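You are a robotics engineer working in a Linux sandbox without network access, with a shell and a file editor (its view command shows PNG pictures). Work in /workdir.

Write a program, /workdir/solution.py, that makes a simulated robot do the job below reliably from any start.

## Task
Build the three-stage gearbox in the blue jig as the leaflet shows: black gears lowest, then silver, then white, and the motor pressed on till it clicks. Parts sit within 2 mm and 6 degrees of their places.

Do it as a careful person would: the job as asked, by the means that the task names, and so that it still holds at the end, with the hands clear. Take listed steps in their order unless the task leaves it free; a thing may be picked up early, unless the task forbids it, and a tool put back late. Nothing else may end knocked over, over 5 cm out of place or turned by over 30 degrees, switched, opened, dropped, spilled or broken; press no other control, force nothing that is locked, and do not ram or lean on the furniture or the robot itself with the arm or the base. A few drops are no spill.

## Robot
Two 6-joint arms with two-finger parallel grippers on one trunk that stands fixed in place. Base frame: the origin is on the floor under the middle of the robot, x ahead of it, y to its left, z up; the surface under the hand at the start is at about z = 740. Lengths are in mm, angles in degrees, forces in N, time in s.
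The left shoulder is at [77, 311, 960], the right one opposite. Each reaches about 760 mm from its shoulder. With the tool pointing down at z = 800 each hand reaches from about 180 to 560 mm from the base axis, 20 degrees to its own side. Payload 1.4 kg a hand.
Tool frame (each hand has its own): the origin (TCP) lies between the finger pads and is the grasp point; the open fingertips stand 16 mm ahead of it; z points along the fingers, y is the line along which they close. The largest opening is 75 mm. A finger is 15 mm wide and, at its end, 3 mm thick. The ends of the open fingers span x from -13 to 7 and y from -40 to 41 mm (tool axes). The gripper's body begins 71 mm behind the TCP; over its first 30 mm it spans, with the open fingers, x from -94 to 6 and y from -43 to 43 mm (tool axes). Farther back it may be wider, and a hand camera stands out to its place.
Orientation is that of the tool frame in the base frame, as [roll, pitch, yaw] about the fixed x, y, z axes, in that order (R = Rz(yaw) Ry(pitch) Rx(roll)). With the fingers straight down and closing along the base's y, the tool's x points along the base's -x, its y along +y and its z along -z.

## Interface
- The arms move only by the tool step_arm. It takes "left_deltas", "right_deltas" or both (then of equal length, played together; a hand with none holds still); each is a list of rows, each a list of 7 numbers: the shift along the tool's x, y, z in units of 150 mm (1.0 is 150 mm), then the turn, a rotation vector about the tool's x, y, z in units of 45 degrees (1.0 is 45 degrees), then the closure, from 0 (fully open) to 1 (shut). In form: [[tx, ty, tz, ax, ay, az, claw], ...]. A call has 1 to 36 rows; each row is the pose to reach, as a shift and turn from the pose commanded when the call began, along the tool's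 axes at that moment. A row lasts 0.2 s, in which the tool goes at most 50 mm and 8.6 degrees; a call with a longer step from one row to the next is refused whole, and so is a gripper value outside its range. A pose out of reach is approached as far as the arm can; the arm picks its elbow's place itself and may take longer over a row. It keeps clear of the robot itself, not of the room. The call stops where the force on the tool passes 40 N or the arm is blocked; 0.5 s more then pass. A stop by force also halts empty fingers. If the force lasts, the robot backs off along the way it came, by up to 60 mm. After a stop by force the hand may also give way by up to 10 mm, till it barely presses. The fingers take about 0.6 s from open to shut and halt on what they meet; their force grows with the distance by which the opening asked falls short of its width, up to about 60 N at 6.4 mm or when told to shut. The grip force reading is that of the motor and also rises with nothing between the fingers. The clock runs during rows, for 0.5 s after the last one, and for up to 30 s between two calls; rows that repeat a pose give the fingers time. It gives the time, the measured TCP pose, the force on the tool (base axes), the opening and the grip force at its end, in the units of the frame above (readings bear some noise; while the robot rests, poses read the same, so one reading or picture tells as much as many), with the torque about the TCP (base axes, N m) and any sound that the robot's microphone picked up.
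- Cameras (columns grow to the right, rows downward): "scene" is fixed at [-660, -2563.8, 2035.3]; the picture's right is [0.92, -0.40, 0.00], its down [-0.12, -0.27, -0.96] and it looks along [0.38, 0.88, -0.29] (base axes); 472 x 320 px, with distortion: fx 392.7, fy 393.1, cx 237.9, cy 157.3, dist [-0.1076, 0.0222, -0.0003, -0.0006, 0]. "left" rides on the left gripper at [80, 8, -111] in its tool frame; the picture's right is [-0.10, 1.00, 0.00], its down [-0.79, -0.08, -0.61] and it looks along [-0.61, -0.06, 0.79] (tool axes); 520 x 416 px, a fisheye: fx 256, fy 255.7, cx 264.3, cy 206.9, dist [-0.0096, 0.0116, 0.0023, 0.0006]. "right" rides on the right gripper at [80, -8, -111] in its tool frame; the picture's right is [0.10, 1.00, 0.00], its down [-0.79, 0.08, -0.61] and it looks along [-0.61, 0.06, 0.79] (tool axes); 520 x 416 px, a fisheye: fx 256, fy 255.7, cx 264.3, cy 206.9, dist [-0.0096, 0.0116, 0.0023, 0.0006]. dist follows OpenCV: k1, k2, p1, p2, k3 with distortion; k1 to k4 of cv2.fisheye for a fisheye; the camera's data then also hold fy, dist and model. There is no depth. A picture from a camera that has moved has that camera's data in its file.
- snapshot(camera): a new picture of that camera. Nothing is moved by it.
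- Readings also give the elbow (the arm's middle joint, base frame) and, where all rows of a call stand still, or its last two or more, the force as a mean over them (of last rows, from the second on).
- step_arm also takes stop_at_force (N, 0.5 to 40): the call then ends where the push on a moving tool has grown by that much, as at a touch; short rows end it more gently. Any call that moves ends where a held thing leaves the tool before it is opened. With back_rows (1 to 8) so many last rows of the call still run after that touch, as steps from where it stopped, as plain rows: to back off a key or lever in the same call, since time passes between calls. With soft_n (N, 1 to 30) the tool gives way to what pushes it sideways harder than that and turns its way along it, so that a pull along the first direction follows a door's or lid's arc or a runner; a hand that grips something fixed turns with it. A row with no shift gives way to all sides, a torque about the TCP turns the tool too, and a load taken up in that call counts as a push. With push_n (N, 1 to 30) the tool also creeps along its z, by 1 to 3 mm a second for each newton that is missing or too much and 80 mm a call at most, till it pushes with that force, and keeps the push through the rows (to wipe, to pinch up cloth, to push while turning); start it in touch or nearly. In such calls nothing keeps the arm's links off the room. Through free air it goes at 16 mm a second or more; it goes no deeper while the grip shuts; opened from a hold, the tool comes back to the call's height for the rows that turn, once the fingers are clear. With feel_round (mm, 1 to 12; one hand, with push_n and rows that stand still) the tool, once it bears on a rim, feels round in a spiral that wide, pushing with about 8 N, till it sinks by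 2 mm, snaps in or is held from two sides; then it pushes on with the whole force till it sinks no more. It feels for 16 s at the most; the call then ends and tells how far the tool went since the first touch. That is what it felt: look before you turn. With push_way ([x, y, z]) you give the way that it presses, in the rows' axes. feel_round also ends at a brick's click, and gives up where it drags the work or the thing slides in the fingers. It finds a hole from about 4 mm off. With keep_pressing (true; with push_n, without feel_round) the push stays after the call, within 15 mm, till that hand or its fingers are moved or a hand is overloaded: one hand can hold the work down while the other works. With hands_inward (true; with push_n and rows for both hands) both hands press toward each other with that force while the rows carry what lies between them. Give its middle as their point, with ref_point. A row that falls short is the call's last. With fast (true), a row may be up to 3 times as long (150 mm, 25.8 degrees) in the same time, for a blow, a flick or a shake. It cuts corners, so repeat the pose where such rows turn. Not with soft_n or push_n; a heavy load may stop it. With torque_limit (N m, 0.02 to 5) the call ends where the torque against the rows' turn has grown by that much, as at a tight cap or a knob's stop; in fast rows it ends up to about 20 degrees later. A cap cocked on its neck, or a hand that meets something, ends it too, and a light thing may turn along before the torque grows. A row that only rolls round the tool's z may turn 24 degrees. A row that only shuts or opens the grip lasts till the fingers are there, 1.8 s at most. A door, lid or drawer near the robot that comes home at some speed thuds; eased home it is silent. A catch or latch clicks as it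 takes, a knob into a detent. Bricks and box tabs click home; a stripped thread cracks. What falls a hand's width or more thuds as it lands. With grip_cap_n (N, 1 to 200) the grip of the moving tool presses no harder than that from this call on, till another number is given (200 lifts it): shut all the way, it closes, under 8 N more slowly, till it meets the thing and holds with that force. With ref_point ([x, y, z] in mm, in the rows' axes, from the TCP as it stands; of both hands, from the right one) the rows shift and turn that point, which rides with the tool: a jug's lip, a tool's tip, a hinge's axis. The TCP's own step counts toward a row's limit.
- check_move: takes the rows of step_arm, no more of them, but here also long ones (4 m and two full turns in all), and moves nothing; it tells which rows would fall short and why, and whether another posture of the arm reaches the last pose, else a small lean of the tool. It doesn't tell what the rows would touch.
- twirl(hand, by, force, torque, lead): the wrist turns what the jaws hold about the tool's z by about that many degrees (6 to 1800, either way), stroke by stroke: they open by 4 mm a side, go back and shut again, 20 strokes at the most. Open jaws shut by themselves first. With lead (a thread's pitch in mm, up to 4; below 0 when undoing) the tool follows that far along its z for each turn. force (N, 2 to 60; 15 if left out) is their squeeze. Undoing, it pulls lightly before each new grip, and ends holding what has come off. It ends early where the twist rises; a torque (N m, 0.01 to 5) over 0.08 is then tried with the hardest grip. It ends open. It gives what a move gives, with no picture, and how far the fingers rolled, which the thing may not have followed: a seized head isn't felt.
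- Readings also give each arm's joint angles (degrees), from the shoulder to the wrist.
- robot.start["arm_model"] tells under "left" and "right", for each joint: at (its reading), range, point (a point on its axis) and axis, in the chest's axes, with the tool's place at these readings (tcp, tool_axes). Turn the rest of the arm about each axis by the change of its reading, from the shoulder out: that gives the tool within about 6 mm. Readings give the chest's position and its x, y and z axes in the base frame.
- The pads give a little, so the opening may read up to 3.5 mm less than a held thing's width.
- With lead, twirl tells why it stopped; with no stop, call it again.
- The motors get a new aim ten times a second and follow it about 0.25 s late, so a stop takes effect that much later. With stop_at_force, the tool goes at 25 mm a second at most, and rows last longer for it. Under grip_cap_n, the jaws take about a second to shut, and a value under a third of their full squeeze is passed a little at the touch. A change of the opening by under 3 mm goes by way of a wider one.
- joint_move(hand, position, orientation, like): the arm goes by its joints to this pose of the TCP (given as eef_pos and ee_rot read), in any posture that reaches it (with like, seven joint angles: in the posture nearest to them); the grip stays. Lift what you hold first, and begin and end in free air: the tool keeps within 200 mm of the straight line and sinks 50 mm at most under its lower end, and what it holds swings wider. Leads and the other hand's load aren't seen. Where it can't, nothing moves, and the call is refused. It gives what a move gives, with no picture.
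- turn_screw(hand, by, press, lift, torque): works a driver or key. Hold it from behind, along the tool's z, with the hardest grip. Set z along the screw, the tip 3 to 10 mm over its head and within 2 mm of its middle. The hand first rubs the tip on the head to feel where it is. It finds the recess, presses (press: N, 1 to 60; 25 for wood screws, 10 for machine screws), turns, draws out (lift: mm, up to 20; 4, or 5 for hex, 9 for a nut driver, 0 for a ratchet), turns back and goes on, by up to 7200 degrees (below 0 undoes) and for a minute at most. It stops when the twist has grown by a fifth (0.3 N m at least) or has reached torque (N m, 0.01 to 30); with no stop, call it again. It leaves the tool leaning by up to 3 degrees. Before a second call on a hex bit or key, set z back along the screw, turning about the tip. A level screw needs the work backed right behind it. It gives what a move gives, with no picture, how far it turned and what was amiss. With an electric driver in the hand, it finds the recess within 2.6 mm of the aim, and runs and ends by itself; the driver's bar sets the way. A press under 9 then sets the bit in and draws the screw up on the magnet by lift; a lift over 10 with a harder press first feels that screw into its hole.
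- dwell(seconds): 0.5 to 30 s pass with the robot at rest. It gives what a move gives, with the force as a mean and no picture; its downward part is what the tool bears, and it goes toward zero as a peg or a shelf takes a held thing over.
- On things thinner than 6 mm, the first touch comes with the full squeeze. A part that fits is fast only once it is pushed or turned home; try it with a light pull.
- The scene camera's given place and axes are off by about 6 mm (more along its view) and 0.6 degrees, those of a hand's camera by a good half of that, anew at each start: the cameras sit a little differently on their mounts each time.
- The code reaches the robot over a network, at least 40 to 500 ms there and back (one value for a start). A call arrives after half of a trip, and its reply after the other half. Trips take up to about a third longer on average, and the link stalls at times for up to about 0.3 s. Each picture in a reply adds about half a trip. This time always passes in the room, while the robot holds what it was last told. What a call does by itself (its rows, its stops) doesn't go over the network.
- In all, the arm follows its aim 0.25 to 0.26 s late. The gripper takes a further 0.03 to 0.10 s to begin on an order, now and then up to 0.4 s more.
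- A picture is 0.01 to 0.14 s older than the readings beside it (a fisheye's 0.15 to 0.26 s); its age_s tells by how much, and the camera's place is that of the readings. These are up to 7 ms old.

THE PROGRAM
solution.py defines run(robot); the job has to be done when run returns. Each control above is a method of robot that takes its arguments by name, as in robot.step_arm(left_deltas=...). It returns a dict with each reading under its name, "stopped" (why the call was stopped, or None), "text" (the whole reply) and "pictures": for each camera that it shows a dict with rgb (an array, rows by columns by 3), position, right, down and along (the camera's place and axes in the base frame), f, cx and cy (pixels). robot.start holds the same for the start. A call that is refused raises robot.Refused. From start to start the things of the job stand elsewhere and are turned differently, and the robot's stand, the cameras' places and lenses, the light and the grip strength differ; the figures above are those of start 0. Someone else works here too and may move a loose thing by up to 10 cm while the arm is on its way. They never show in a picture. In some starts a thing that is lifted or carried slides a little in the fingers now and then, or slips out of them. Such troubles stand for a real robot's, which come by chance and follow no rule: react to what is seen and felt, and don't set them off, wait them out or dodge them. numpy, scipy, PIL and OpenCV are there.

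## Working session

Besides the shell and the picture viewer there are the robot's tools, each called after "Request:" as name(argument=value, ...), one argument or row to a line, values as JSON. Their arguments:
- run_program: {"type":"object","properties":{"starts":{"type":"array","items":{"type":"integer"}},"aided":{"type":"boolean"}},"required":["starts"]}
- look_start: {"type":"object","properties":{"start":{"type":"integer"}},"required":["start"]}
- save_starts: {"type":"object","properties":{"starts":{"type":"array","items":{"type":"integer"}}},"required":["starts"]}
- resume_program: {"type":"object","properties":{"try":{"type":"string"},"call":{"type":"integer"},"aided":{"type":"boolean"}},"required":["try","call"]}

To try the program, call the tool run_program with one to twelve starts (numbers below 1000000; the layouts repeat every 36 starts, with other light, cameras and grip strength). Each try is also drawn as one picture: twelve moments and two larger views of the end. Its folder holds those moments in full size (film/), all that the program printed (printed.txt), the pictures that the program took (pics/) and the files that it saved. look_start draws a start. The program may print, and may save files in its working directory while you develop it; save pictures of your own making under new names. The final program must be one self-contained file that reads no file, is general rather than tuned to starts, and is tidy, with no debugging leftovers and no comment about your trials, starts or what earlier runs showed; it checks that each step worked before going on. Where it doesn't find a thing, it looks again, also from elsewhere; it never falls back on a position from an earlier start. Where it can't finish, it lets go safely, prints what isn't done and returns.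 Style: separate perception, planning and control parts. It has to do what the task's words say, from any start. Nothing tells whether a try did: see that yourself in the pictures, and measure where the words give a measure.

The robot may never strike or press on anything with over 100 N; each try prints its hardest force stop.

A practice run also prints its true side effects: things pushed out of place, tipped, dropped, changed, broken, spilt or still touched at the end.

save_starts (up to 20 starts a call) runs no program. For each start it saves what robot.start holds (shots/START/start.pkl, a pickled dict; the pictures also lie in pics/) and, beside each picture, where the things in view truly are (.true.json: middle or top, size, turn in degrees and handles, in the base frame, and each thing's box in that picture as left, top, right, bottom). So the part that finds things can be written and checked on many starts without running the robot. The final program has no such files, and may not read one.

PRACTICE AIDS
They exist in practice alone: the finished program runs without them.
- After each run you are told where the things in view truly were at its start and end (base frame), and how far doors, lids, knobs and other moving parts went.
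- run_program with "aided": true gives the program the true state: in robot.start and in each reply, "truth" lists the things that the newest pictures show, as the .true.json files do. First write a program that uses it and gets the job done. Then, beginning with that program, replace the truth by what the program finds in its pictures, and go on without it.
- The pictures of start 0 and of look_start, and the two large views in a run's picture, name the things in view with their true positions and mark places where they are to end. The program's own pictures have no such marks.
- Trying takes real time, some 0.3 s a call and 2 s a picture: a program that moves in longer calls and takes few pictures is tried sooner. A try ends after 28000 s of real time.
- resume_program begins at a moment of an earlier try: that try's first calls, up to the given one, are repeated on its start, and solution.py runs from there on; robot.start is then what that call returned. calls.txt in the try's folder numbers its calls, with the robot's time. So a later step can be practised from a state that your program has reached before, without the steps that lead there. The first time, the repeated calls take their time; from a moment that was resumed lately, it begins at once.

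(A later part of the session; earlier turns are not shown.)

View /workdir/view/a.png

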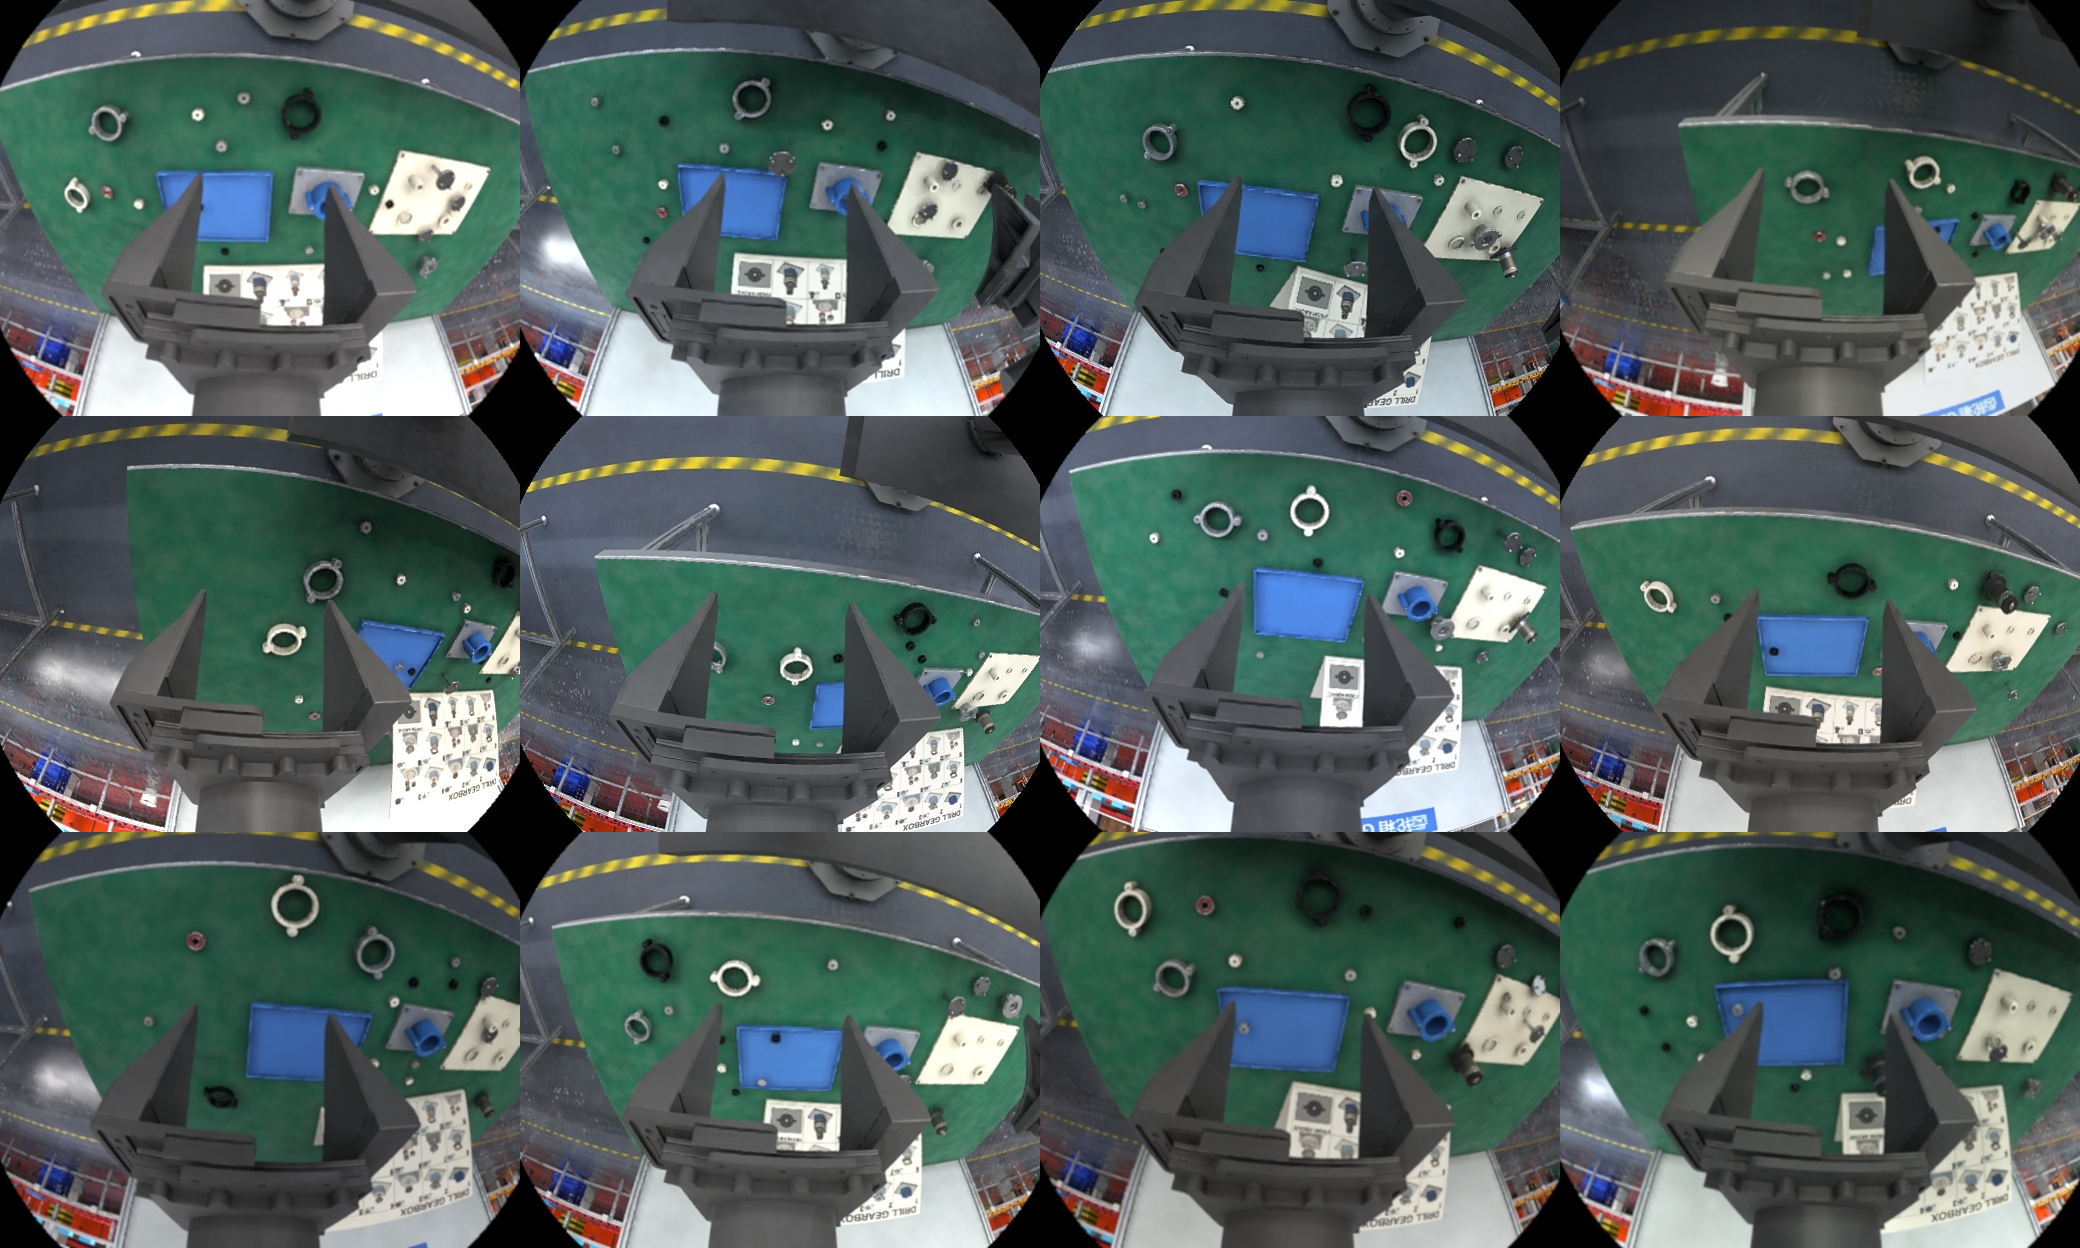

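```bash
cd /workdir; cat > dev/base.py <<'E'
import numpy as np, cv2, time, pickle, json
from scipy.spatial.transform import Rotation as Rot

def rpy(a): return Rot.from_euler('xyz', a, degrees=True).as_matrix()
DOWN=np.diag([-1.,1.,-1.])
def tool_rot(yaw=0., pitch=0., az=None):
    """fingers down, turned by yaw about z, then leaned outward by pitch toward azimuth az"""
    az=yaw if az is None else az
    ax=np.array([np.sin(np.radians(az)),-np.cos(np.radians(az)),0])
    return Rot.from_rotvec(ax*np.radians(pitch)).as_matrix()@rpy([0,0,yaw])@DOWN
class Hand:
    def __init__(s,robot,name):
        s.r=robot; s.n=name; s.last=robot.start
        s.p=np.array(robot.start[name+'_eef_pos']); s.R=rpy(robot.start[name+'_ee_rot']); s.claw=0.
    def meas(s): return np.array(s.last[s.n+'_eef_pos']), rpy(s.last[s.n+'_ee_rot'])
    def rows(s,p,R,claw,step=40,turn=7.5,hold=0):
        d=s.R.T@(np.asarray(p)-s.p); w=Rot.from_matrix(s.R.T@R).as_rotvec(degrees=True)
        n=int(max(1,np.ceil(np.linalg.norm(d)/step),np.ceil(np.linalg.norm(w)/turn)))
        rows=[[*(d*k/n/150),*(w*k/n/45),claw] for k in range(1,n+1)]
        rows+= [rows[-1]]*hold
        return [[float(v) for v in r] for r in rows]
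    def go(s,p,R=None,claw=None,step=40,turn=7.5,hold=0,**kw):
        R=s.R if R is None else R
        if claw is not None: s.claw=claw
        t=time.time()
        s.last=s.r.step_arm(**{s.n+'_deltas':s.rows(p,R,s.claw,step,turn,hold)},**kw)
        s.p=np.array(p,float); s.R=R
        m,Rm=s.meas()
        print(s.n,'go',np.round(p,1),'err',np.round(m-s.p,1),np.round(Rot.from_matrix(Rm@R.T).as_rotvec(degrees=True),1),'F',s.last[s.n+'_force'],'w',s.last[s.n+'_gripper_width'],'stop',s.last['stopped'],'clk',s.last['clock'],'pics',list(s.last.get('pictures',{})),'%.1fs'%(time.time()-t))
        return s.last
E
cat > dev/e1.py <<'E'
def run(robot):
    R=Hand(robot,'right'); L=Hand(robot,'left')
    print([k for k in robot.start])
    r=R.go([560,-130,1030],tool_rot(20,45))
    print(r['text'])
    t=time.time(); r=robot.snapshot(camera='right'); print(time.time()-t, r['text'], list(r))
    R.go([660,-100,1000],tool_rot(15,50))
    R.go([660,-30,1000],tool_rot(15,55))
    R.go([660,-160,1000],tool_rot(10,55))
    R.go([640,-100,940],tool_rot(10,50))
    R.go([400,-130,1000],tool_rot(20,0))
E
cat dev/base.py dev/e1.py > solution.py
```

```text
(no output)
```

Request:
run_program(
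  starts=[0],
  aided=true,
)

```text
start 0: the program ran to its end; ended at 9 s after 7 calls; force stops 0; side effects: none; picture: runs/004_start0/film.png
truly, at the start (base frame, mm): gear cover middle [681.0, 350.0, 759.0], turned 10.0 degrees; ball bearing middle [493.0, -419.0, 744.0], turned 112.0 degrees; output spindle middle [394.0, 206.0, 776.0], turned 76.0 degrees; black planet gear middle [488.0, 138.0, 751.0], turned 33.0 degrees; black planet gear middle [643.0, -184.0, 745.0], turned -140.0 degrees; black planet gear middle [518.0, -230.0, 749.0], turned -10.0 degrees; black ring gear middle [332.0, -68.0, 752.0], turned 169.0 degrees; planet carrier middle [469.0, 322.0, 758.0], turned 57.0 degrees; silver planet gear middle [627.0, -2.0, 745.0], turned 75.0 degrees; silver planet gear middle [314.0, -152.0, 745.0], turned -64.0 degrees; silver planet gear middle [394.0, -184.0, 745.0], turned 106.0 degrees; silver ring gear middle [349.0, -376.0, 750.0], turned -75.0 degrees; planet carrier middle [569.0, 277.0, 758.0], turned -47.0 degrees; white planet gear middle [460.0, 93.0, 745.0], turned -136.0 degrees; white planet gear middle [519.0, -353.0, 745.0], turned -23.0 degrees; white planet gear middle [342.0, -220.0, 745.0], turned 42.0 degrees
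truly, at the end (base frame, mm): gear cover middle [681.0, 350.0, 759.0], turned 10.0 degrees; ball bearing middle [493.0, -419.0, 744.0], turned 112.0 degrees; output spindle middle [394.0, 206.0, 776.0], turned 76.0 degrees; black planet gear middle [488.0, 138.0, 751.0], turned 33.0 degrees; black planet gear middle [643.0, -184.0, 745.0], turned -140.0 degrees; black planet gear middle [518.0, -230.0, 749.0], turned -10.0 degrees; black ring gear middle [332.0, -68.0, 752.0], turned 169.0 degrees; planet carrier middle [469.0, 322.0, 758.0], turned 57.0 degrees; silver planet gear middle [627.0, -2.0, 745.0], turned 75.0 degrees; silver planet gear middle [314.0, -152.0, 745.0], turned -64.0 degrees; silver planet gear middle [394.0, -184.0, 745.0], turned 106.0 degrees; silver ring gear middle [349.0, -376.0, 750.0], turned -75.0 degrees; planet carrier middle [569.0, 277.0, 758.0], turned -47.0 degrees; white planet gear middle [460.0, 93.0, 745.0], turned -136.0 degrees; white planet gear middle [519.0, -353.0, 745.0], turned -23.0 degrees; white planet gear middle [342.0, -220.0, 745.0], turned 42.0 degrees
['stopped', 'text', 'clock', 'left_eef_pos', 'left_ee_rot', 'left_force', 'left_wrist_torque', 'left_gripper_width', 'left_finger_force', 'left_joint angles', 'left_elbow', 'right_eef_pos', 'right_ee_rot', 'right_force', 'right_wrist_torque', 'right_gripper_width', 'right_finger_force', 'right_joint angles', 'right_elbow', 'chest position', 'chest axes', 'truth', 'pictures', 'arm_model']
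right go [ 560 -130 1030] err [-13.9  -4.3  -2.6] [-0.6  2.9 -1.9] F [-8.4, -2.7, -4.7] w 74.8 stop None clk 2.0 pics [] 2.4s
clock: 2.0
left_eef_pos: [265.7, 457.2, 1013.3]
left_ee_rot: [179.7, -0.2, -179.6]
left_force: [0.6, -0.6, 1.0]
left_wrist_torque: [-0.01, 0.03, -0.02]
left_gripper_width: 75.0
left_finger_force: 0.0
left_joint angles: [-32.0, 5.4, 0.0, 91.4, 83.2, 90.4, -31.6]
left_elbow: [98.0, 323.1, 1224.7]
right_eef_pos: [546.1, -134.3, 1027.4]
right_ee_rot: [179.5, 42.1, -162.2]
right_force: [-8.4, -2.7, -4.7]
right_wrist_torque: [-0.01, 0.16, -0.12]
right_gripper_width: 74.8
right_finger_force: 0.0
right_joint angles: [18.8, 26.0, 0.0, 69.1, 42.8, 90.2, 0.8]
right_elbow: [190.0, -257.8, 1196.0]
right joints allow a turn about the tool's z of: [120.0, -120.0]
chest position: [0.0, 0.2, 959.9]
chest axes: [[1.0, 0.0, -0.0001], [0.0, 1.0, 0.0], [0.0001, 0.0, 1.0]]
3.2384486198425293 taken ['stopped', 'text', 'taken', 'truth', 'pictures']
right go [ 660 -100 1000] err [ 0.1  1.7 13.6] [ 0.4 -1.8  1.3] F [-8.1, -3.0, -3.7] w 74.8 stop None clk 3.2 pics [] 1.5s
right go [ 660  -30 1000] err [-9.1  3.9 10.6] [-0.   0.3  1.9] F [-7.0, -3.7, -0.4] w 74.8 stop None clk 4.2 pics [] 1.2s
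right go [ 660 -160 1000] err [ -3.2  -1.5 -13.3] [-0.8  2.4 -1.5] F [12.5, 2.1, 2.7] w 74.8 stop None clk 5.6 pics [] 1.5s
right go [ 640 -100  940] err [-1.2  2.6 17.1] [ 0.4 -0.9  1.1] F [2.1, 0.1, 3.5] w 74.8 stop None clk 6.9 pics [] 2.5s
right go [ 400 -130 1000] err [ 17.6  -0.6 -18.6] [-0.1 -3.1 -0.9] F [-0.2, -2.4, -3.7] w 74.8 stop None clk 8.9 pics [] 2.0s
```

```bash
cd /workdir; cat > dev/e1.py <<'E'
def run(robot):
    R=Hand(robot,'right'); L=Hand(robot,'left')
    def snap(c='right'):
        t=time.time(); r=robot.snapshot(camera=c); print('snap',time.time()-t)
    R.go([560,-130,1030],tool_rot(20,45)); snap()
    R.go([660,-100,1000],tool_rot(15,50)); snap()
    R.go([720,-30,1020],tool_rot(15,60)); snap()
    R.go([720,-160,1020],tool_rot(10,60)); snap(); snap('scene')
    R.go([660,-160,920],tool_rot(10,50)); snap()
    R.go([660,-30,920],tool_rot(10,50)); snap()
    R.go([400,-130,1000],tool_rot(20,0))
E
cat dev/base.py dev/e1.py > solution.py; ls -R runs/004_start0; cat runs/004_start0/calls.txt
```

```text
runs/004_start0:
calls.txt
film
film.png
pics
printed.txt
solution.py

runs/004_start0/film:
00_0s.png
01_0s.png
02_0s.png
03_6s.png
04_6s.png
05_6s.png
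06_6s.png
07_6s.png
08_6s.png
09_9s.png
10_9s.png
11_9s.png

runs/004_start0/pics:
000_left.json
000_left.png
000_right.json
000_right.png
000_scene.json
000_scene.png
002_right.json
002_right.png
1 2.0 s step_arm
2 2.0 s snapshot
3 3.2 s step_arm
4 4.2 s step_arm
5 5.6 s step_arm
6 6.9 s step_arm
7 8.9 s step_arm
```

Request:
run_program(
  starts=[0],
  aided=true,
)

```text
start 0: the program ran to its end; ended at 10 s after 14 calls; force stops 0; side effects: none; picture: runs/005_start0/film.png
truly, at the start (base frame, mm): gear cover middle [681.0, 350.0, 759.0], turned 10.0 degrees; ball bearing middle [493.0, -419.0, 744.0], turned 112.0 degrees; output spindle middle [394.0, 206.0, 776.0], turned 76.0 degrees; black planet gear middle [488.0, 138.0, 751.0], turned 33.0 degrees; black planet gear middle [643.0, -184.0, 745.0], turned -140.0 degrees; black planet gear middle [518.0, -230.0, 749.0], turned -10.0 degrees; black ring gear middle [332.0, -68.0, 752.0], turned 169.0 degrees; planet carrier middle [469.0, 322.0, 758.0], turned 57.0 degrees; silver planet gear middle [627.0, -2.0, 745.0], turned 75.0 degrees; silver planet gear middle [314.0, -152.0, 745.0], turned -64.0 degrees; silver planet gear middle [394.0, -184.0, 745.0], turned 106.0 degrees; silver ring gear middle [349.0, -376.0, 750.0], turned -75.0 degrees; planet carrier middle [569.0, 277.0, 758.0], turned -47.0 degrees; white planet gear middle [460.0, 93.0, 745.0], turned -136.0 degrees; white planet gear middle [519.0, -353.0, 745.0], turned -23.0 degrees; white planet gear middle [342.0, -220.0, 745.0], turned 42.0 degrees
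truly, at the end (base frame, mm): gear cover middle [681.0, 350.0, 759.0], turned 10.0 degrees; ball bearing middle [493.0, -419.0, 744.0], turned 112.0 degrees; output spindle middle [394.0, 206.0, 776.0], turned 76.0 degrees; black planet gear middle [488.0, 138.0, 751.0], turned 33.0 degrees; black planet gear middle [643.0, -184.0, 745.0], turned -140.0 degrees; black planet gear middle [518.0, -230.0, 749.0], turned -10.0 degrees; black ring gear middle [332.0, -68.0, 752.0], turned 169.0 degrees; planet carrier middle [469.0, 322.0, 758.0], turned 57.0 degrees; silver planet gear middle [627.0, -2.0, 745.0], turned 75.0 degrees; silver planet gear middle [314.0, -152.0, 745.0], turned -64.0 degrees; silver planet gear middle [394.0, -184.0, 745.0], turned 106.0 degrees; silver ring gear middle [349.0, -376.0, 750.0], turned -75.0 degrees; planet carrier middle [569.0, 277.0, 758.0], turned -47.0 degrees; white planet gear middle [460.0, 93.0, 745.0], turned -136.0 degrees; white planet gear middle [519.0, -353.0, 745.0], turned -23.0 degrees; white planet gear middle [342.0, -220.0, 745.0], turned 42.0 degrees
right go [ 560 -130 1030] err [-13.9  -4.3  -2.6] [-0.6  2.9 -1.9] F [-8.4, -2.7, -4.7] w 74.8 stop None clk 2.0 pics [] 2.2s
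snap 2.91143798828125
right go [ 660 -100 1000] err [ 0.1  1.7 13.6] [ 0.4 -1.8  1.3] F [-8.1, -3.0, -3.7] w 74.8 stop None clk 3.2 pics [] 1.3s
snap 1.8357341289520264
right go [ 720  -30 1020] err [-50.5 -61.7   1.8] [-1.5  6.1  0.5] F [-8.3, -3.8, -1.3] w 74.8 stop None clk 4.2 pics [] 1.1s
snap 1.910024881362915
right go [ 720 -160 1020] err [-53.6 -61.3 -29.2] [-2.5 10.9 -1.3] F [12.2, 1.9, 3.2] w 74.8 stop None clk 5.6 pics [] 1.2s
snap 2.8526015281677246
snap 1.117018461227417
right go [ 660 -160  920] err [-71.8 -64.4 -20.9] [-2.4 12.1  0.1] F [10.6, 1.4, -0.9] w 74.8 stop None clk 6.9 pics [] 1.0s
snap 1.9796490669250488
right go [660 -30 920] err [-69.9 -60.5  -2.2] [-1.8  7.2  1.9] F [-10.5, -3.9, -2.5] w 74.8 stop None clk 8.3 pics [] 1.5s
snap 1.9174041748046875
right go [ 400 -130 1000] err [  0.1 -37.9  -4.1] [-0.7 -1.7 -2.6] F [-1.6, 1.0, -3.2] w 74.8 stop None clk 10.4 pics [] 2.1s
```

```bash
cd /workdir; ls runs/005_start0/pics; python3 - <<'E'
import cv2,numpy as np,glob
fs=sorted(glob.glob('runs/005_start0/pics/*_right.png'))[1:]
ims=[cv2.rotate(cv2.imread(f),cv2.ROTATE_180) for f in fs]
cv2.imwrite('view/a.png',np.vstack([np.hstack(ims[:3]),np.hstack(ims[3:6])]))
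E
```

```text
000_left.json
000_left.png
000_right.json
000_right.png
000_scene.json
000_scene.png
002_right.json
002_right.png
004_right.json
004_right.png
006_right.json
006_right.png
009_right.json
009_right.png
010_scene.json
010_scene.png
012_right.json
012_right.png
014_right.json
014_right.png
```

View /workdir/view/a.png

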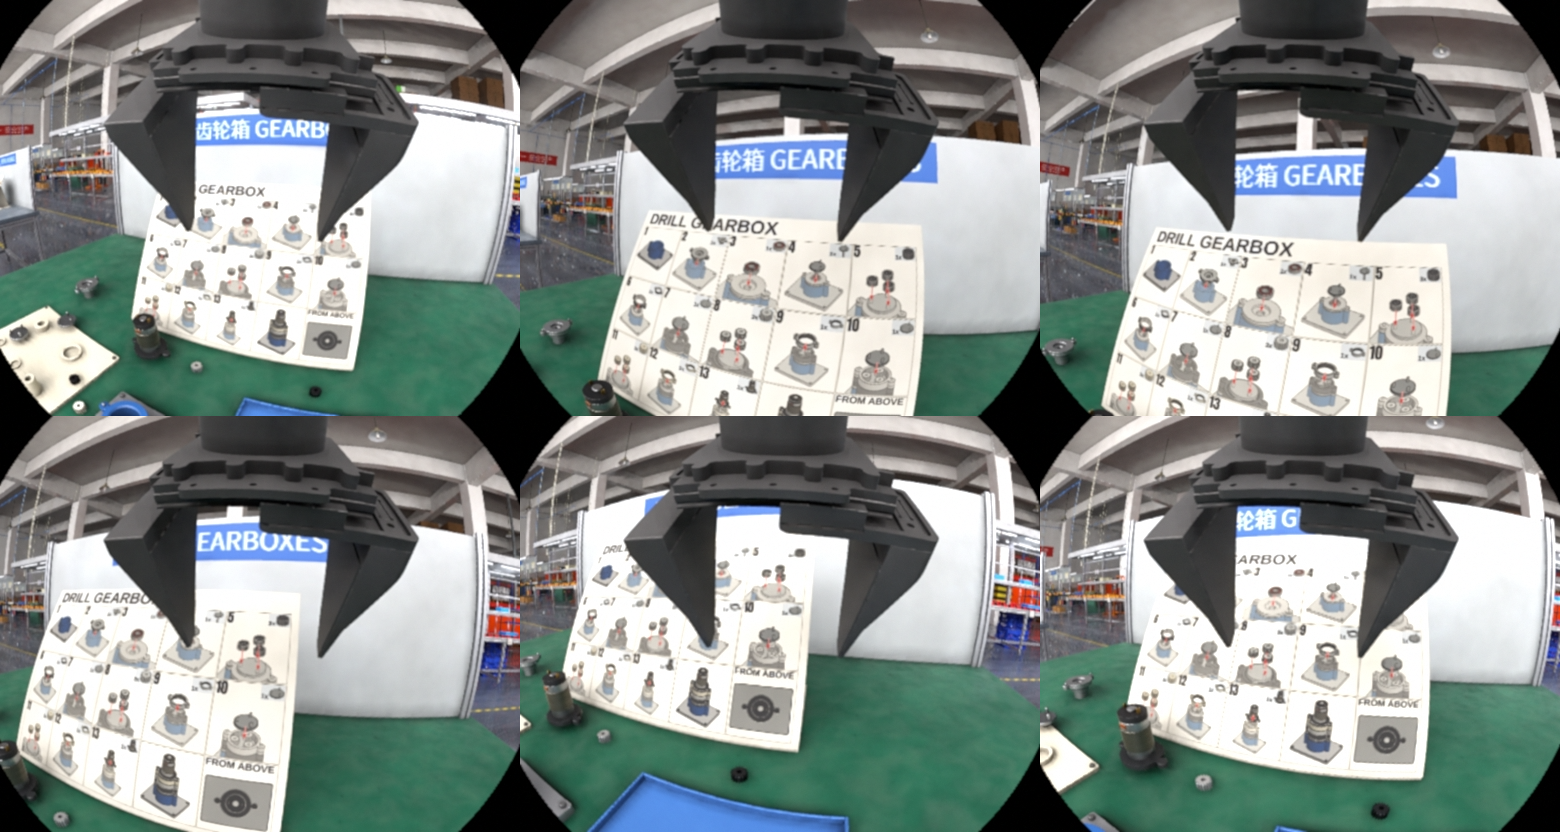

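```bash
cd /workdir; python3 - <<'E'
import cv2,numpy as np,glob
def f(n,b,s):
    im=cv2.rotate(cv2.imread(f'runs/005_start0/pics/{n}_right.png'),cv2.ROTATE_180)[b[1]:b[3],b[0]:b[2]]
    return cv2.resize(im,None,fx=s,fy=s,interpolation=cv2.INTER_CUBIC)
cv2.imwrite('view/a.png',f('006',(60,220,420,416),4.5))
cv2.imwrite('view/b.png',f('009',(0,220,320,416),5))
E
```

```text
(no output)
```

View /workdir/view/a.png

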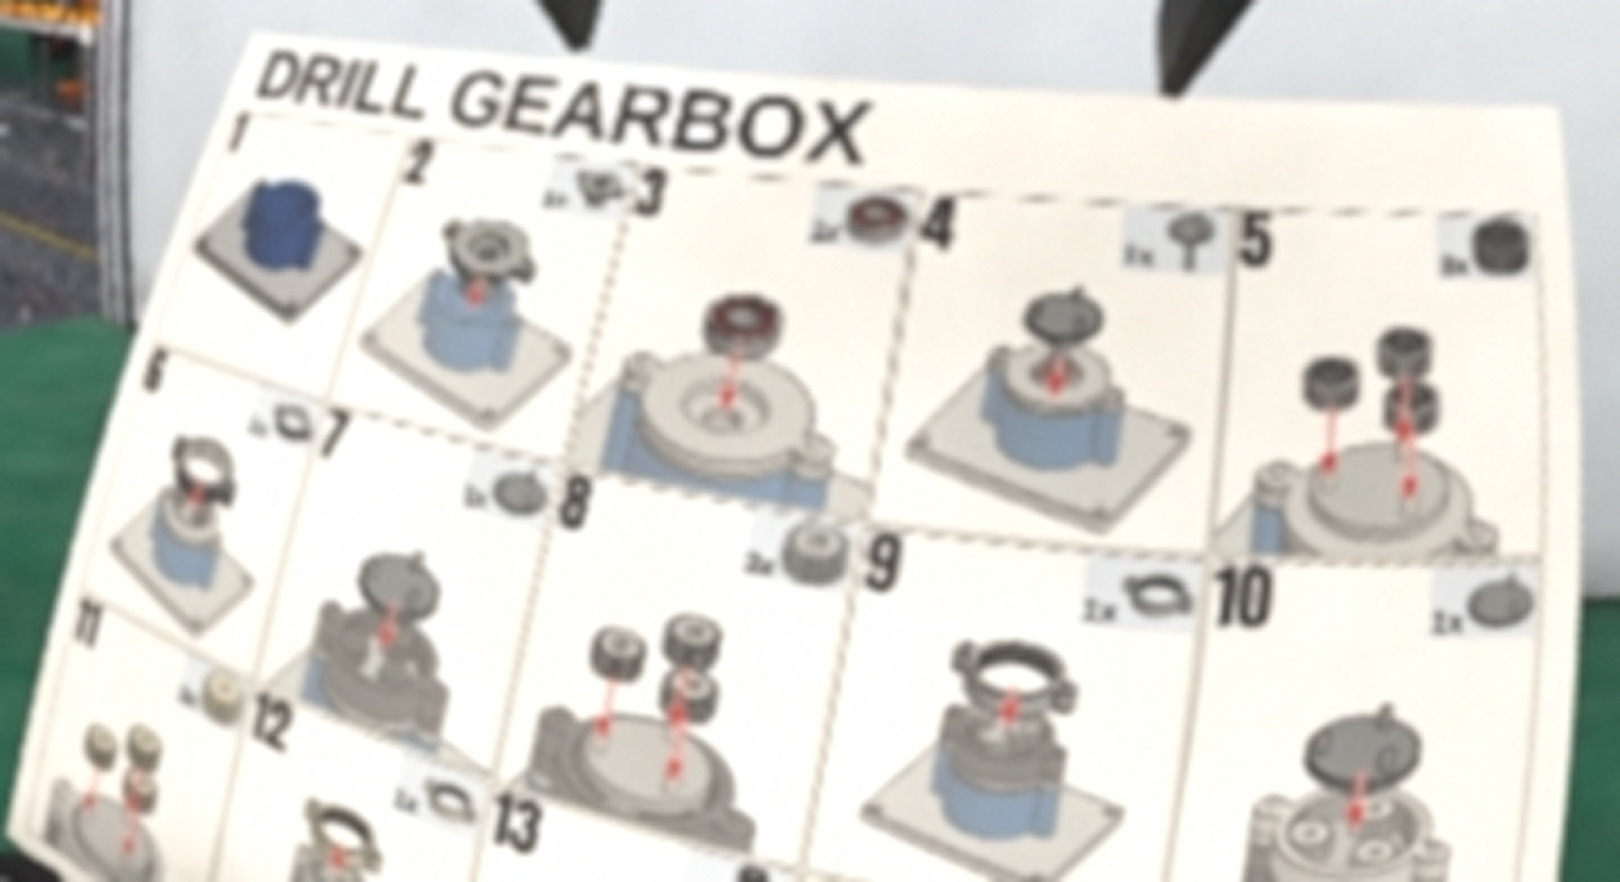

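View /workdir/view/b.png

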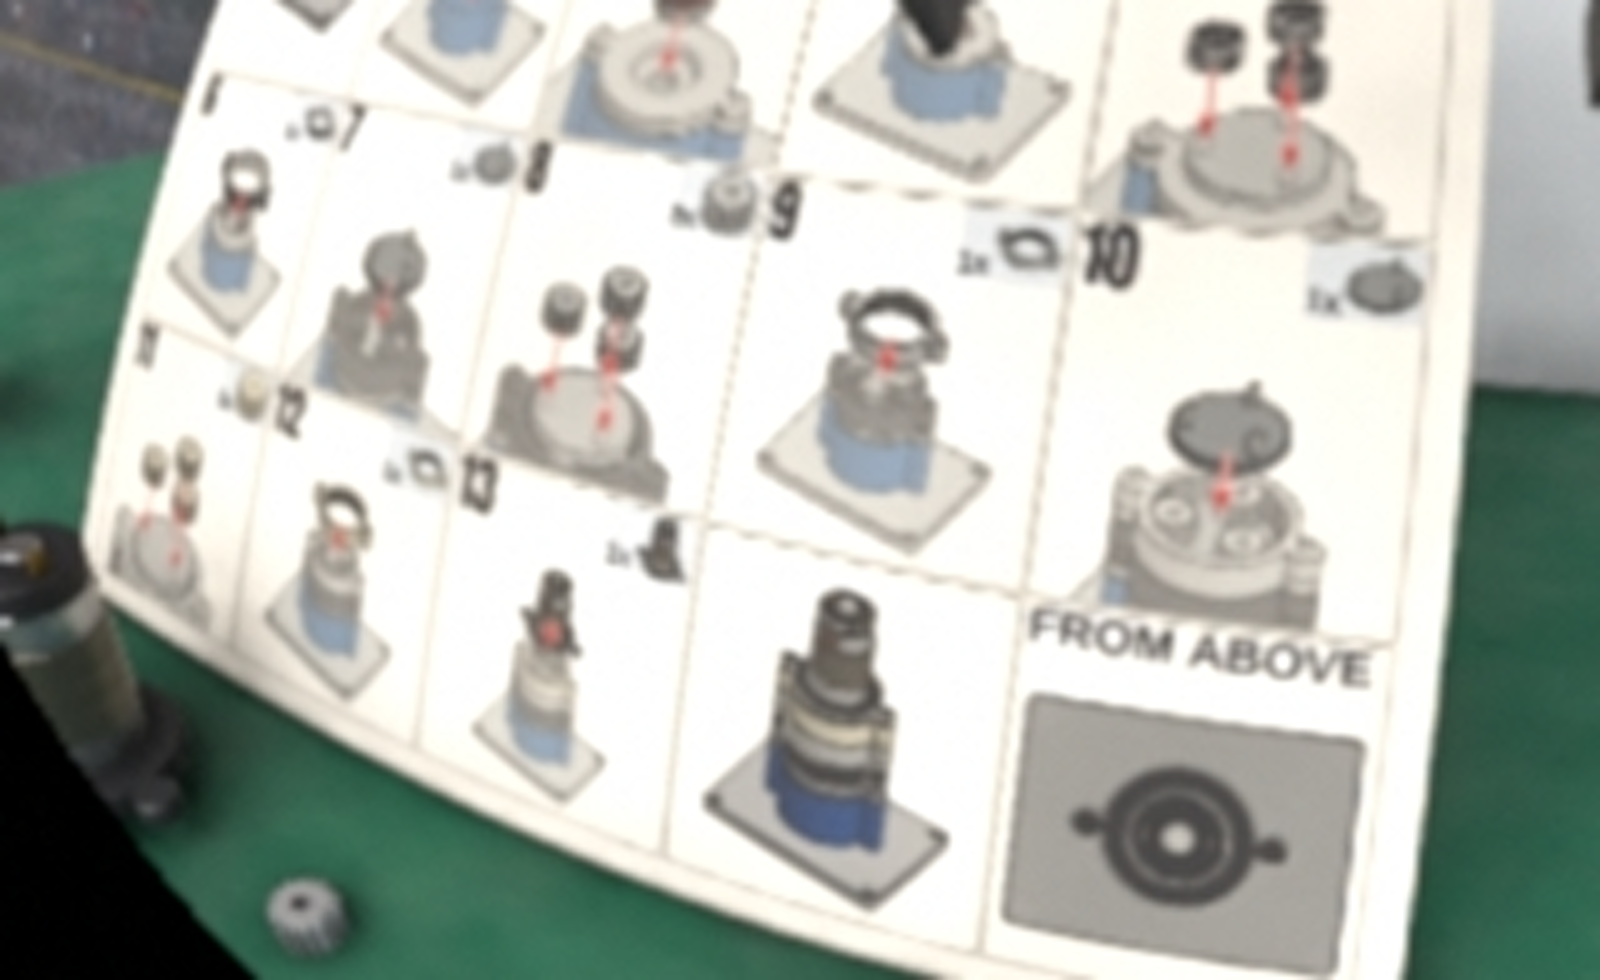

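```bash
cd /workdir
cat > dev/kin.py <<'E'
import numpy as np
from scipy.spatial.transform import Rotation as Rot
def expm(w):
    t=np.linalg.norm(w)
    K=np.array([[0,-w[2],w[1]],[w[2],0,-w[0]],[-w[1],w[0],0]])
    if t<1e-9: return np.eye(3)+K
    return np.eye(3)+np.sin(t)/t*K+(1-np.cos(t))/t/t*K@K
class Kin:
    def __init__(s,start,name):
        m=start['arm_model'][name]; idx=[0,1,3,4,5,6]
        s.at=np.array(m['at'])[idx]; s.rng=np.array(m['range'])[idx]
        s.pt=np.array(m['point'])[idx]+[0,0,960.]; s.ax=np.array(m['axis'])[idx]; s.ax/=np.linalg.norm(s.ax,axis=1)[:,None]
        s.tcp=np.array(m['tcp'])+[0,0,960.]; s.R0=Rot.from_matrix(np.array(m['tool_axes']).T).as_matrix()
    def fk(s,q,jac=False):
        R=np.eye(3); t=np.zeros(3); A=[];P=[]
        for i in range(6):
            A.append(R@s.ax[i]); P.append(R@s.pt[i]+t)
            Ri=expm(s.ax[i]*np.radians(q[i]-s.at[i]))
            t=t+R@(s.pt[i]-Ri@s.pt[i]); R=R@Ri
        p=R@s.tcp+t; R=R@s.R0
        if not jac: return p,R
        A=np.array(A);P=np.array(P)
        return p,R,np.vstack([np.cross(A,p-P).T*np.pi/180,A.T])
    def ik(s,p,R,q):
        q=np.array(q,float)
        for _ in range(60):
            pp,RR,J=s.fk(q,True)
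            e=np.r_[p-pp,Rot.from_matrix(R@RR.T).as_rotvec(degrees=True)]
            if np.abs(e).max()<1e-4: break
            d=np.linalg.solve(J.T@J+1e-4*np.eye(6),J.T@e); d*=min(1,15/np.abs(d).max()); q=np.clip(q+d,s.rng[:,0],s.rng[:,1])
        return q,np.abs(e).max()
E
cat > dev/e2.py <<'E'
def run(robot):
    rng=np.random.default_rng(0); log=[]
    H={n:Hand(robot,n) for n in('left','right')}; K={n:Kin(robot.start,n) for n in H}
    Q={n:K[n].at.copy() for n in H}
    def goq(q,hold=0):
        kw={}; tg={}
        for n in H:
            p,R=K[n].fk(q[n]); tg[n]=(p,R); kw[n+'_deltas']=H[n].rows(p,R,0.,hold=hold)
        m=max(map(len,kw.values()))
        for k in kw: kw[k]+= [kw[k][-1]]*(m-len(kw[k]))
        r=robot.step_arm(**kw)
        for n in H: H[n].p,H[n].R=tg[n]; H[n].last=r
        log.append((dict(q),tg,{k:v for k,v in r.items() if k not in('pictures','truth')}))
    for i in range(14):
        for n,sg in(('left',1),('right',-1)):
            while True:
                p=np.array([rng.uniform(280,560),sg*rng.uniform(180,520),rng.uniform(900,1000)])
                az=np.degrees(np.arctan2(p[1]-sg*300,p[0]-60))
                q,e=K[n].ik(p,tool_rot(az+rng.uniform(-60,60),rng.uniform(0,30),az+rng.uniform(-30,30)),Q[n])
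                if e<.01 and q[2]>25 and q[3]<85: break
            Q[n]=q
        goq(Q)
        if i%2: log.append((dict(Q),None,{k:v for k,v in robot.dwell(seconds=1.).items() if k not in('pictures','truth')}))
    # slow sweeps, all joints together
    for n,sg in(('left',1),('right',-1)):
        Q[n],e=K[n].ik(np.array([450,sg*250,920.]),tool_rot(0,10),Q[n])
    goq(Q)
    for d in [.5]*8+[-.5]*16+[.5]*8:
        Q={n:Q[n]+d for n in Q}; goq(Q)
    pickle.dump((log,{k:v for k,v in robot.start.items() if k!='pictures'}),open('log.pkl','wb'))
E
cat dev/base.py dev/kin.py dev/e2.py > solution.py
```

```text
(no output)
```

Request:
run_program(
  starts=[0,1,2],
)

```text
start 0: the program ran to its end; ended at 76 s after 54 calls; force stops 0; side effects: none; picture: runs/006_start0/film.png
truly, at the start (base frame, mm): gear cover middle [681.0, 350.0, 759.0], turned 10.0 degrees; ball bearing middle [493.0, -419.0, 744.0], turned 112.0 degrees; output spindle middle [394.0, 206.0, 776.0], turned 76.0 degrees; black planet gear middle [488.0, 138.0, 751.0], turned 33.0 degrees; black planet gear middle [643.0, -184.0, 745.0], turned -140.0 degrees; black planet gear middle [518.0, -230.0, 749.0], turned -10.0 degrees; black ring gear middle [332.0, -68.0, 752.0], turned 169.0 degrees; planet carrier middle [469.0, 322.0, 758.0], turned 57.0 degrees; silver planet gear middle [627.0, -2.0, 745.0], turned 75.0 degrees; silver planet gear middle [314.0, -152.0, 745.0], turned -64.0 degrees; silver planet gear middle [394.0, -184.0, 745.0], turned 106.0 degrees; silver ring gear middle [349.0, -376.0, 750.0], turned -75.0 degrees; planet carrier middle [569.0, 277.0, 758.0], turned -47.0 degrees; white planet gear middle [460.0, 93.0, 745.0], turned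 -136.0 degrees; white planet gear middle [519.0, -353.0, 745.0], turned -23.0 degrees; white planet gear middle [342.0, -220.0, 745.0], turned 42.0 degrees
truly, at the end (base frame, mm): gear cover middle [681.0, 350.0, 759.0], turned 10.0 degrees; ball bearing middle [493.0, -419.0, 744.0], turned 112.0 degrees; output spindle middle [394.0, 206.0, 776.0], turned 76.0 degrees; black planet gear middle [488.0, 138.0, 751.0], turned 33.0 degrees; black planet gear middle [643.0, -184.0, 745.0], turned -140.0 degrees; black planet gear middle [518.0, -230.0, 749.0], turned -10.0 degrees; black ring gear middle [332.0, -68.0, 752.0], turned 169.0 degrees; planet carrier middle [469.0, 322.0, 758.0], turned 57.0 degrees; silver planet gear middle [627.0, -2.0, 745.0], turned 75.0 degrees; silver planet gear middle [314.0, -152.0, 745.0], turned -64.0 degrees; silver planet gear middle [394.0, -184.0, 745.0], turned 106.0 degrees; silver ring gear middle [349.0, -376.0, 750.0], turned -75.0 degrees; planet carrier middle [569.0, 277.0, 758.0], turned -47.0 degrees; white planet gear middle [460.0, 93.0, 745.0], turned -136.0 degrees; white planet gear middle [519.0, -353.0, 745.0], turned -23.0 degrees; white planet gear middle [342.0, -220.0, 745.0], turned 42.0 degrees

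start 1: the program ran to its end; ended at 82 s after 54 calls; force stops 0; side effects: none; picture: runs/006_start1/film.png
truly, at the start (base frame, mm): gear cover middle [627.0, 133.0, 759.0], turned -158.0 degrees; ball bearing middle [523.0, -516.0, 744.0], turned 47.0 degrees; output spindle middle [366.0, -279.0, 770.0], turned -82.0 degrees; black planet gear middle [616.0, -576.0, 745.0], turned 17.0 degrees; black planet gear middle [323.0, -488.0, 745.0], turned -7.0 degrees; black planet gear middle [326.0, -106.0, 745.0], turned -70.0 degrees; black ring gear middle [525.0, -60.0, 752.0], turned -37.0 degrees; planet carrier middle [445.0, 52.0, 758.0], turned 68.0 degrees; silver planet gear middle [367.0, -377.0, 745.0], turned -117.0 degrees; silver planet gear middle [284.0, -633.0, 745.0], turned -141.0 degrees; silver planet gear middle [381.0, -598.0, 745.0], turned 176.0 degrees; silver ring gear middle [277.0, -337.0, 750.0], turned -33.0 degrees; planet carrier middle [343.0, 55.0, 758.0], turned -60.0 degrees; white planet gear middle [305.0, -212.0, 745.0], turned 161.0 degrees; white planet gear middle [268.0, -108.0, 745.0], turned -157.0 degrees; white planet gear middle [452.0, -502.0, 745.0], turned -58.0 degrees
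truly, at the end (base frame, mm): gear cover middle [627.0, 133.0, 759.0], turned -158.0 degrees; ball bearing middle [523.0, -516.0, 744.0], turned 47.0 degrees; output spindle middle [366.0, -279.0, 770.0], turned -82.0 degrees; black planet gear middle [616.0, -576.0, 745.0], turned 17.0 degrees; black planet gear middle [323.0, -488.0, 745.0], turned -7.0 degrees; black planet gear middle [326.0, -106.0, 745.0], turned -70.0 degrees; black ring gear middle [525.0, -60.0, 752.0], turned -37.0 degrees; planet carrier middle [445.0, 52.0, 758.0], turned 68.0 degrees; silver planet gear middle [367.0, -377.0, 745.0], turned -117.0 degrees; silver planet gear middle [284.0, -633.0, 745.0], turned -141.0 degrees; silver planet gear middle [381.0, -598.0, 745.0], turned 176.0 degrees; silver ring gear middle [277.0, -337.0, 750.0], turned -33.0 degrees; planet carrier middle [343.0, 55.0, 758.0], turned -60.0 degrees; white planet gear middle [305.0, -212.0, 745.0], turned 161.0 degrees; white planet gear middle [268.0, -108.0, 745.0], turned -157.0 degrees; white planet gear middle [452.0, -502.0, 745.0], turned -58.0 degrees

start 2: the program ran to its end; ended at 81 s after 54 calls; force stops 0; side effects: none; picture: runs/006_start2/film.png
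truly, at the start (base frame, mm): gear cover middle [482.0, 138.0, 765.0], turned -62.0 degrees; ball bearing middle [478.0, -451.0, 744.0], turned -31.0 degrees; output spindle middle [576.0, -126.0, 770.0], turned -139.0 degrees; black planet gear middle [568.0, -55.0, 745.0], turned -127.0 degrees; black planet gear middle [662.0, -532.0, 745.0], turned -28.0 degrees; black planet gear middle [661.0, -305.0, 745.0], turned -30.0 degrees; black ring gear middle [307.0, -173.0, 752.0], turned 10.0 degrees; planet carrier middle [324.0, -3.0, 752.0], turned -31.0 degrees; silver planet gear middle [655.0, -482.0, 745.0], turned -86.0 degrees; silver planet gear middle [516.0, -593.0, 745.0], turned -112.0 degrees; silver planet gear middle [524.0, -549.0, 745.0], turned 11.0 degrees; silver ring gear middle [388.0, -479.0, 750.0], turned -47.0 degrees; planet carrier middle [308.0, 111.0, 752.0], turned -50.0 degrees; white planet gear middle [319.0, -349.0, 745.0], turned -159.0 degrees; white planet gear middle [390.0, -23.0, 745.0], turned -154.0 degrees; white planet gear middle [423.0, -194.0, 745.0], turned 32.0 degrees
truly, at the end (base frame, mm): gear cover middle [482.0, 138.0, 765.0], turned -62.0 degrees; ball bearing middle [478.0, -451.0, 744.0], turned -31.0 degrees; output spindle middle [576.0, -126.0, 770.0], turned -139.0 degrees; black planet gear middle [568.0, -55.0, 745.0], turned -127.0 degrees; black planet gear middle [662.0, -532.0, 745.0], turned -28.0 degrees; black planet gear middle [661.0, -305.0, 745.0], turned -30.0 degrees; black ring gear middle [307.0, -173.0, 752.0], turned 10.0 degrees; planet carrier middle [324.0, -3.0, 752.0], turned -31.0 degrees; silver planet gear middle [655.0, -482.0, 745.0], turned -86.0 degrees;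 silver planet gear middle [516.0, -593.0, 745.0], turned -112.0 degrees; silver planet gear middle [524.0, -549.0, 745.0], turned 11.0 degrees; silver ring gear middle [388.0, -479.0, 750.0], turned -47.0 degrees; planet carrier middle [308.0, 111.0, 752.0], turned -50.0 degrees; white planet gear middle [319.0, -349.0, 745.0], turned -159.0 degrees; white planet gear middle [390.0, -23.0, 745.0], turned -154.0 degrees; white planet gear middle [423.0, -194.0, 745.0], turned 32.0 degrees
```

```bash
cd /workdir; ls -l --time-style=full-iso runs/*/log.pkl
```

```text
-rw-r--r-- 1 agent agent 129916 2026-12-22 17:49:54.974044966 +0000 runs/006_start0/log.pkl
-rw-r--r-- 1 agent agent 133728 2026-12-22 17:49:59.023676582 +0000 runs/006_start1/log.pkl
-rw-r--r-- 1 agent agent 129939 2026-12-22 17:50:05.033411779 +0000 runs/006_start2/log.pkl
```

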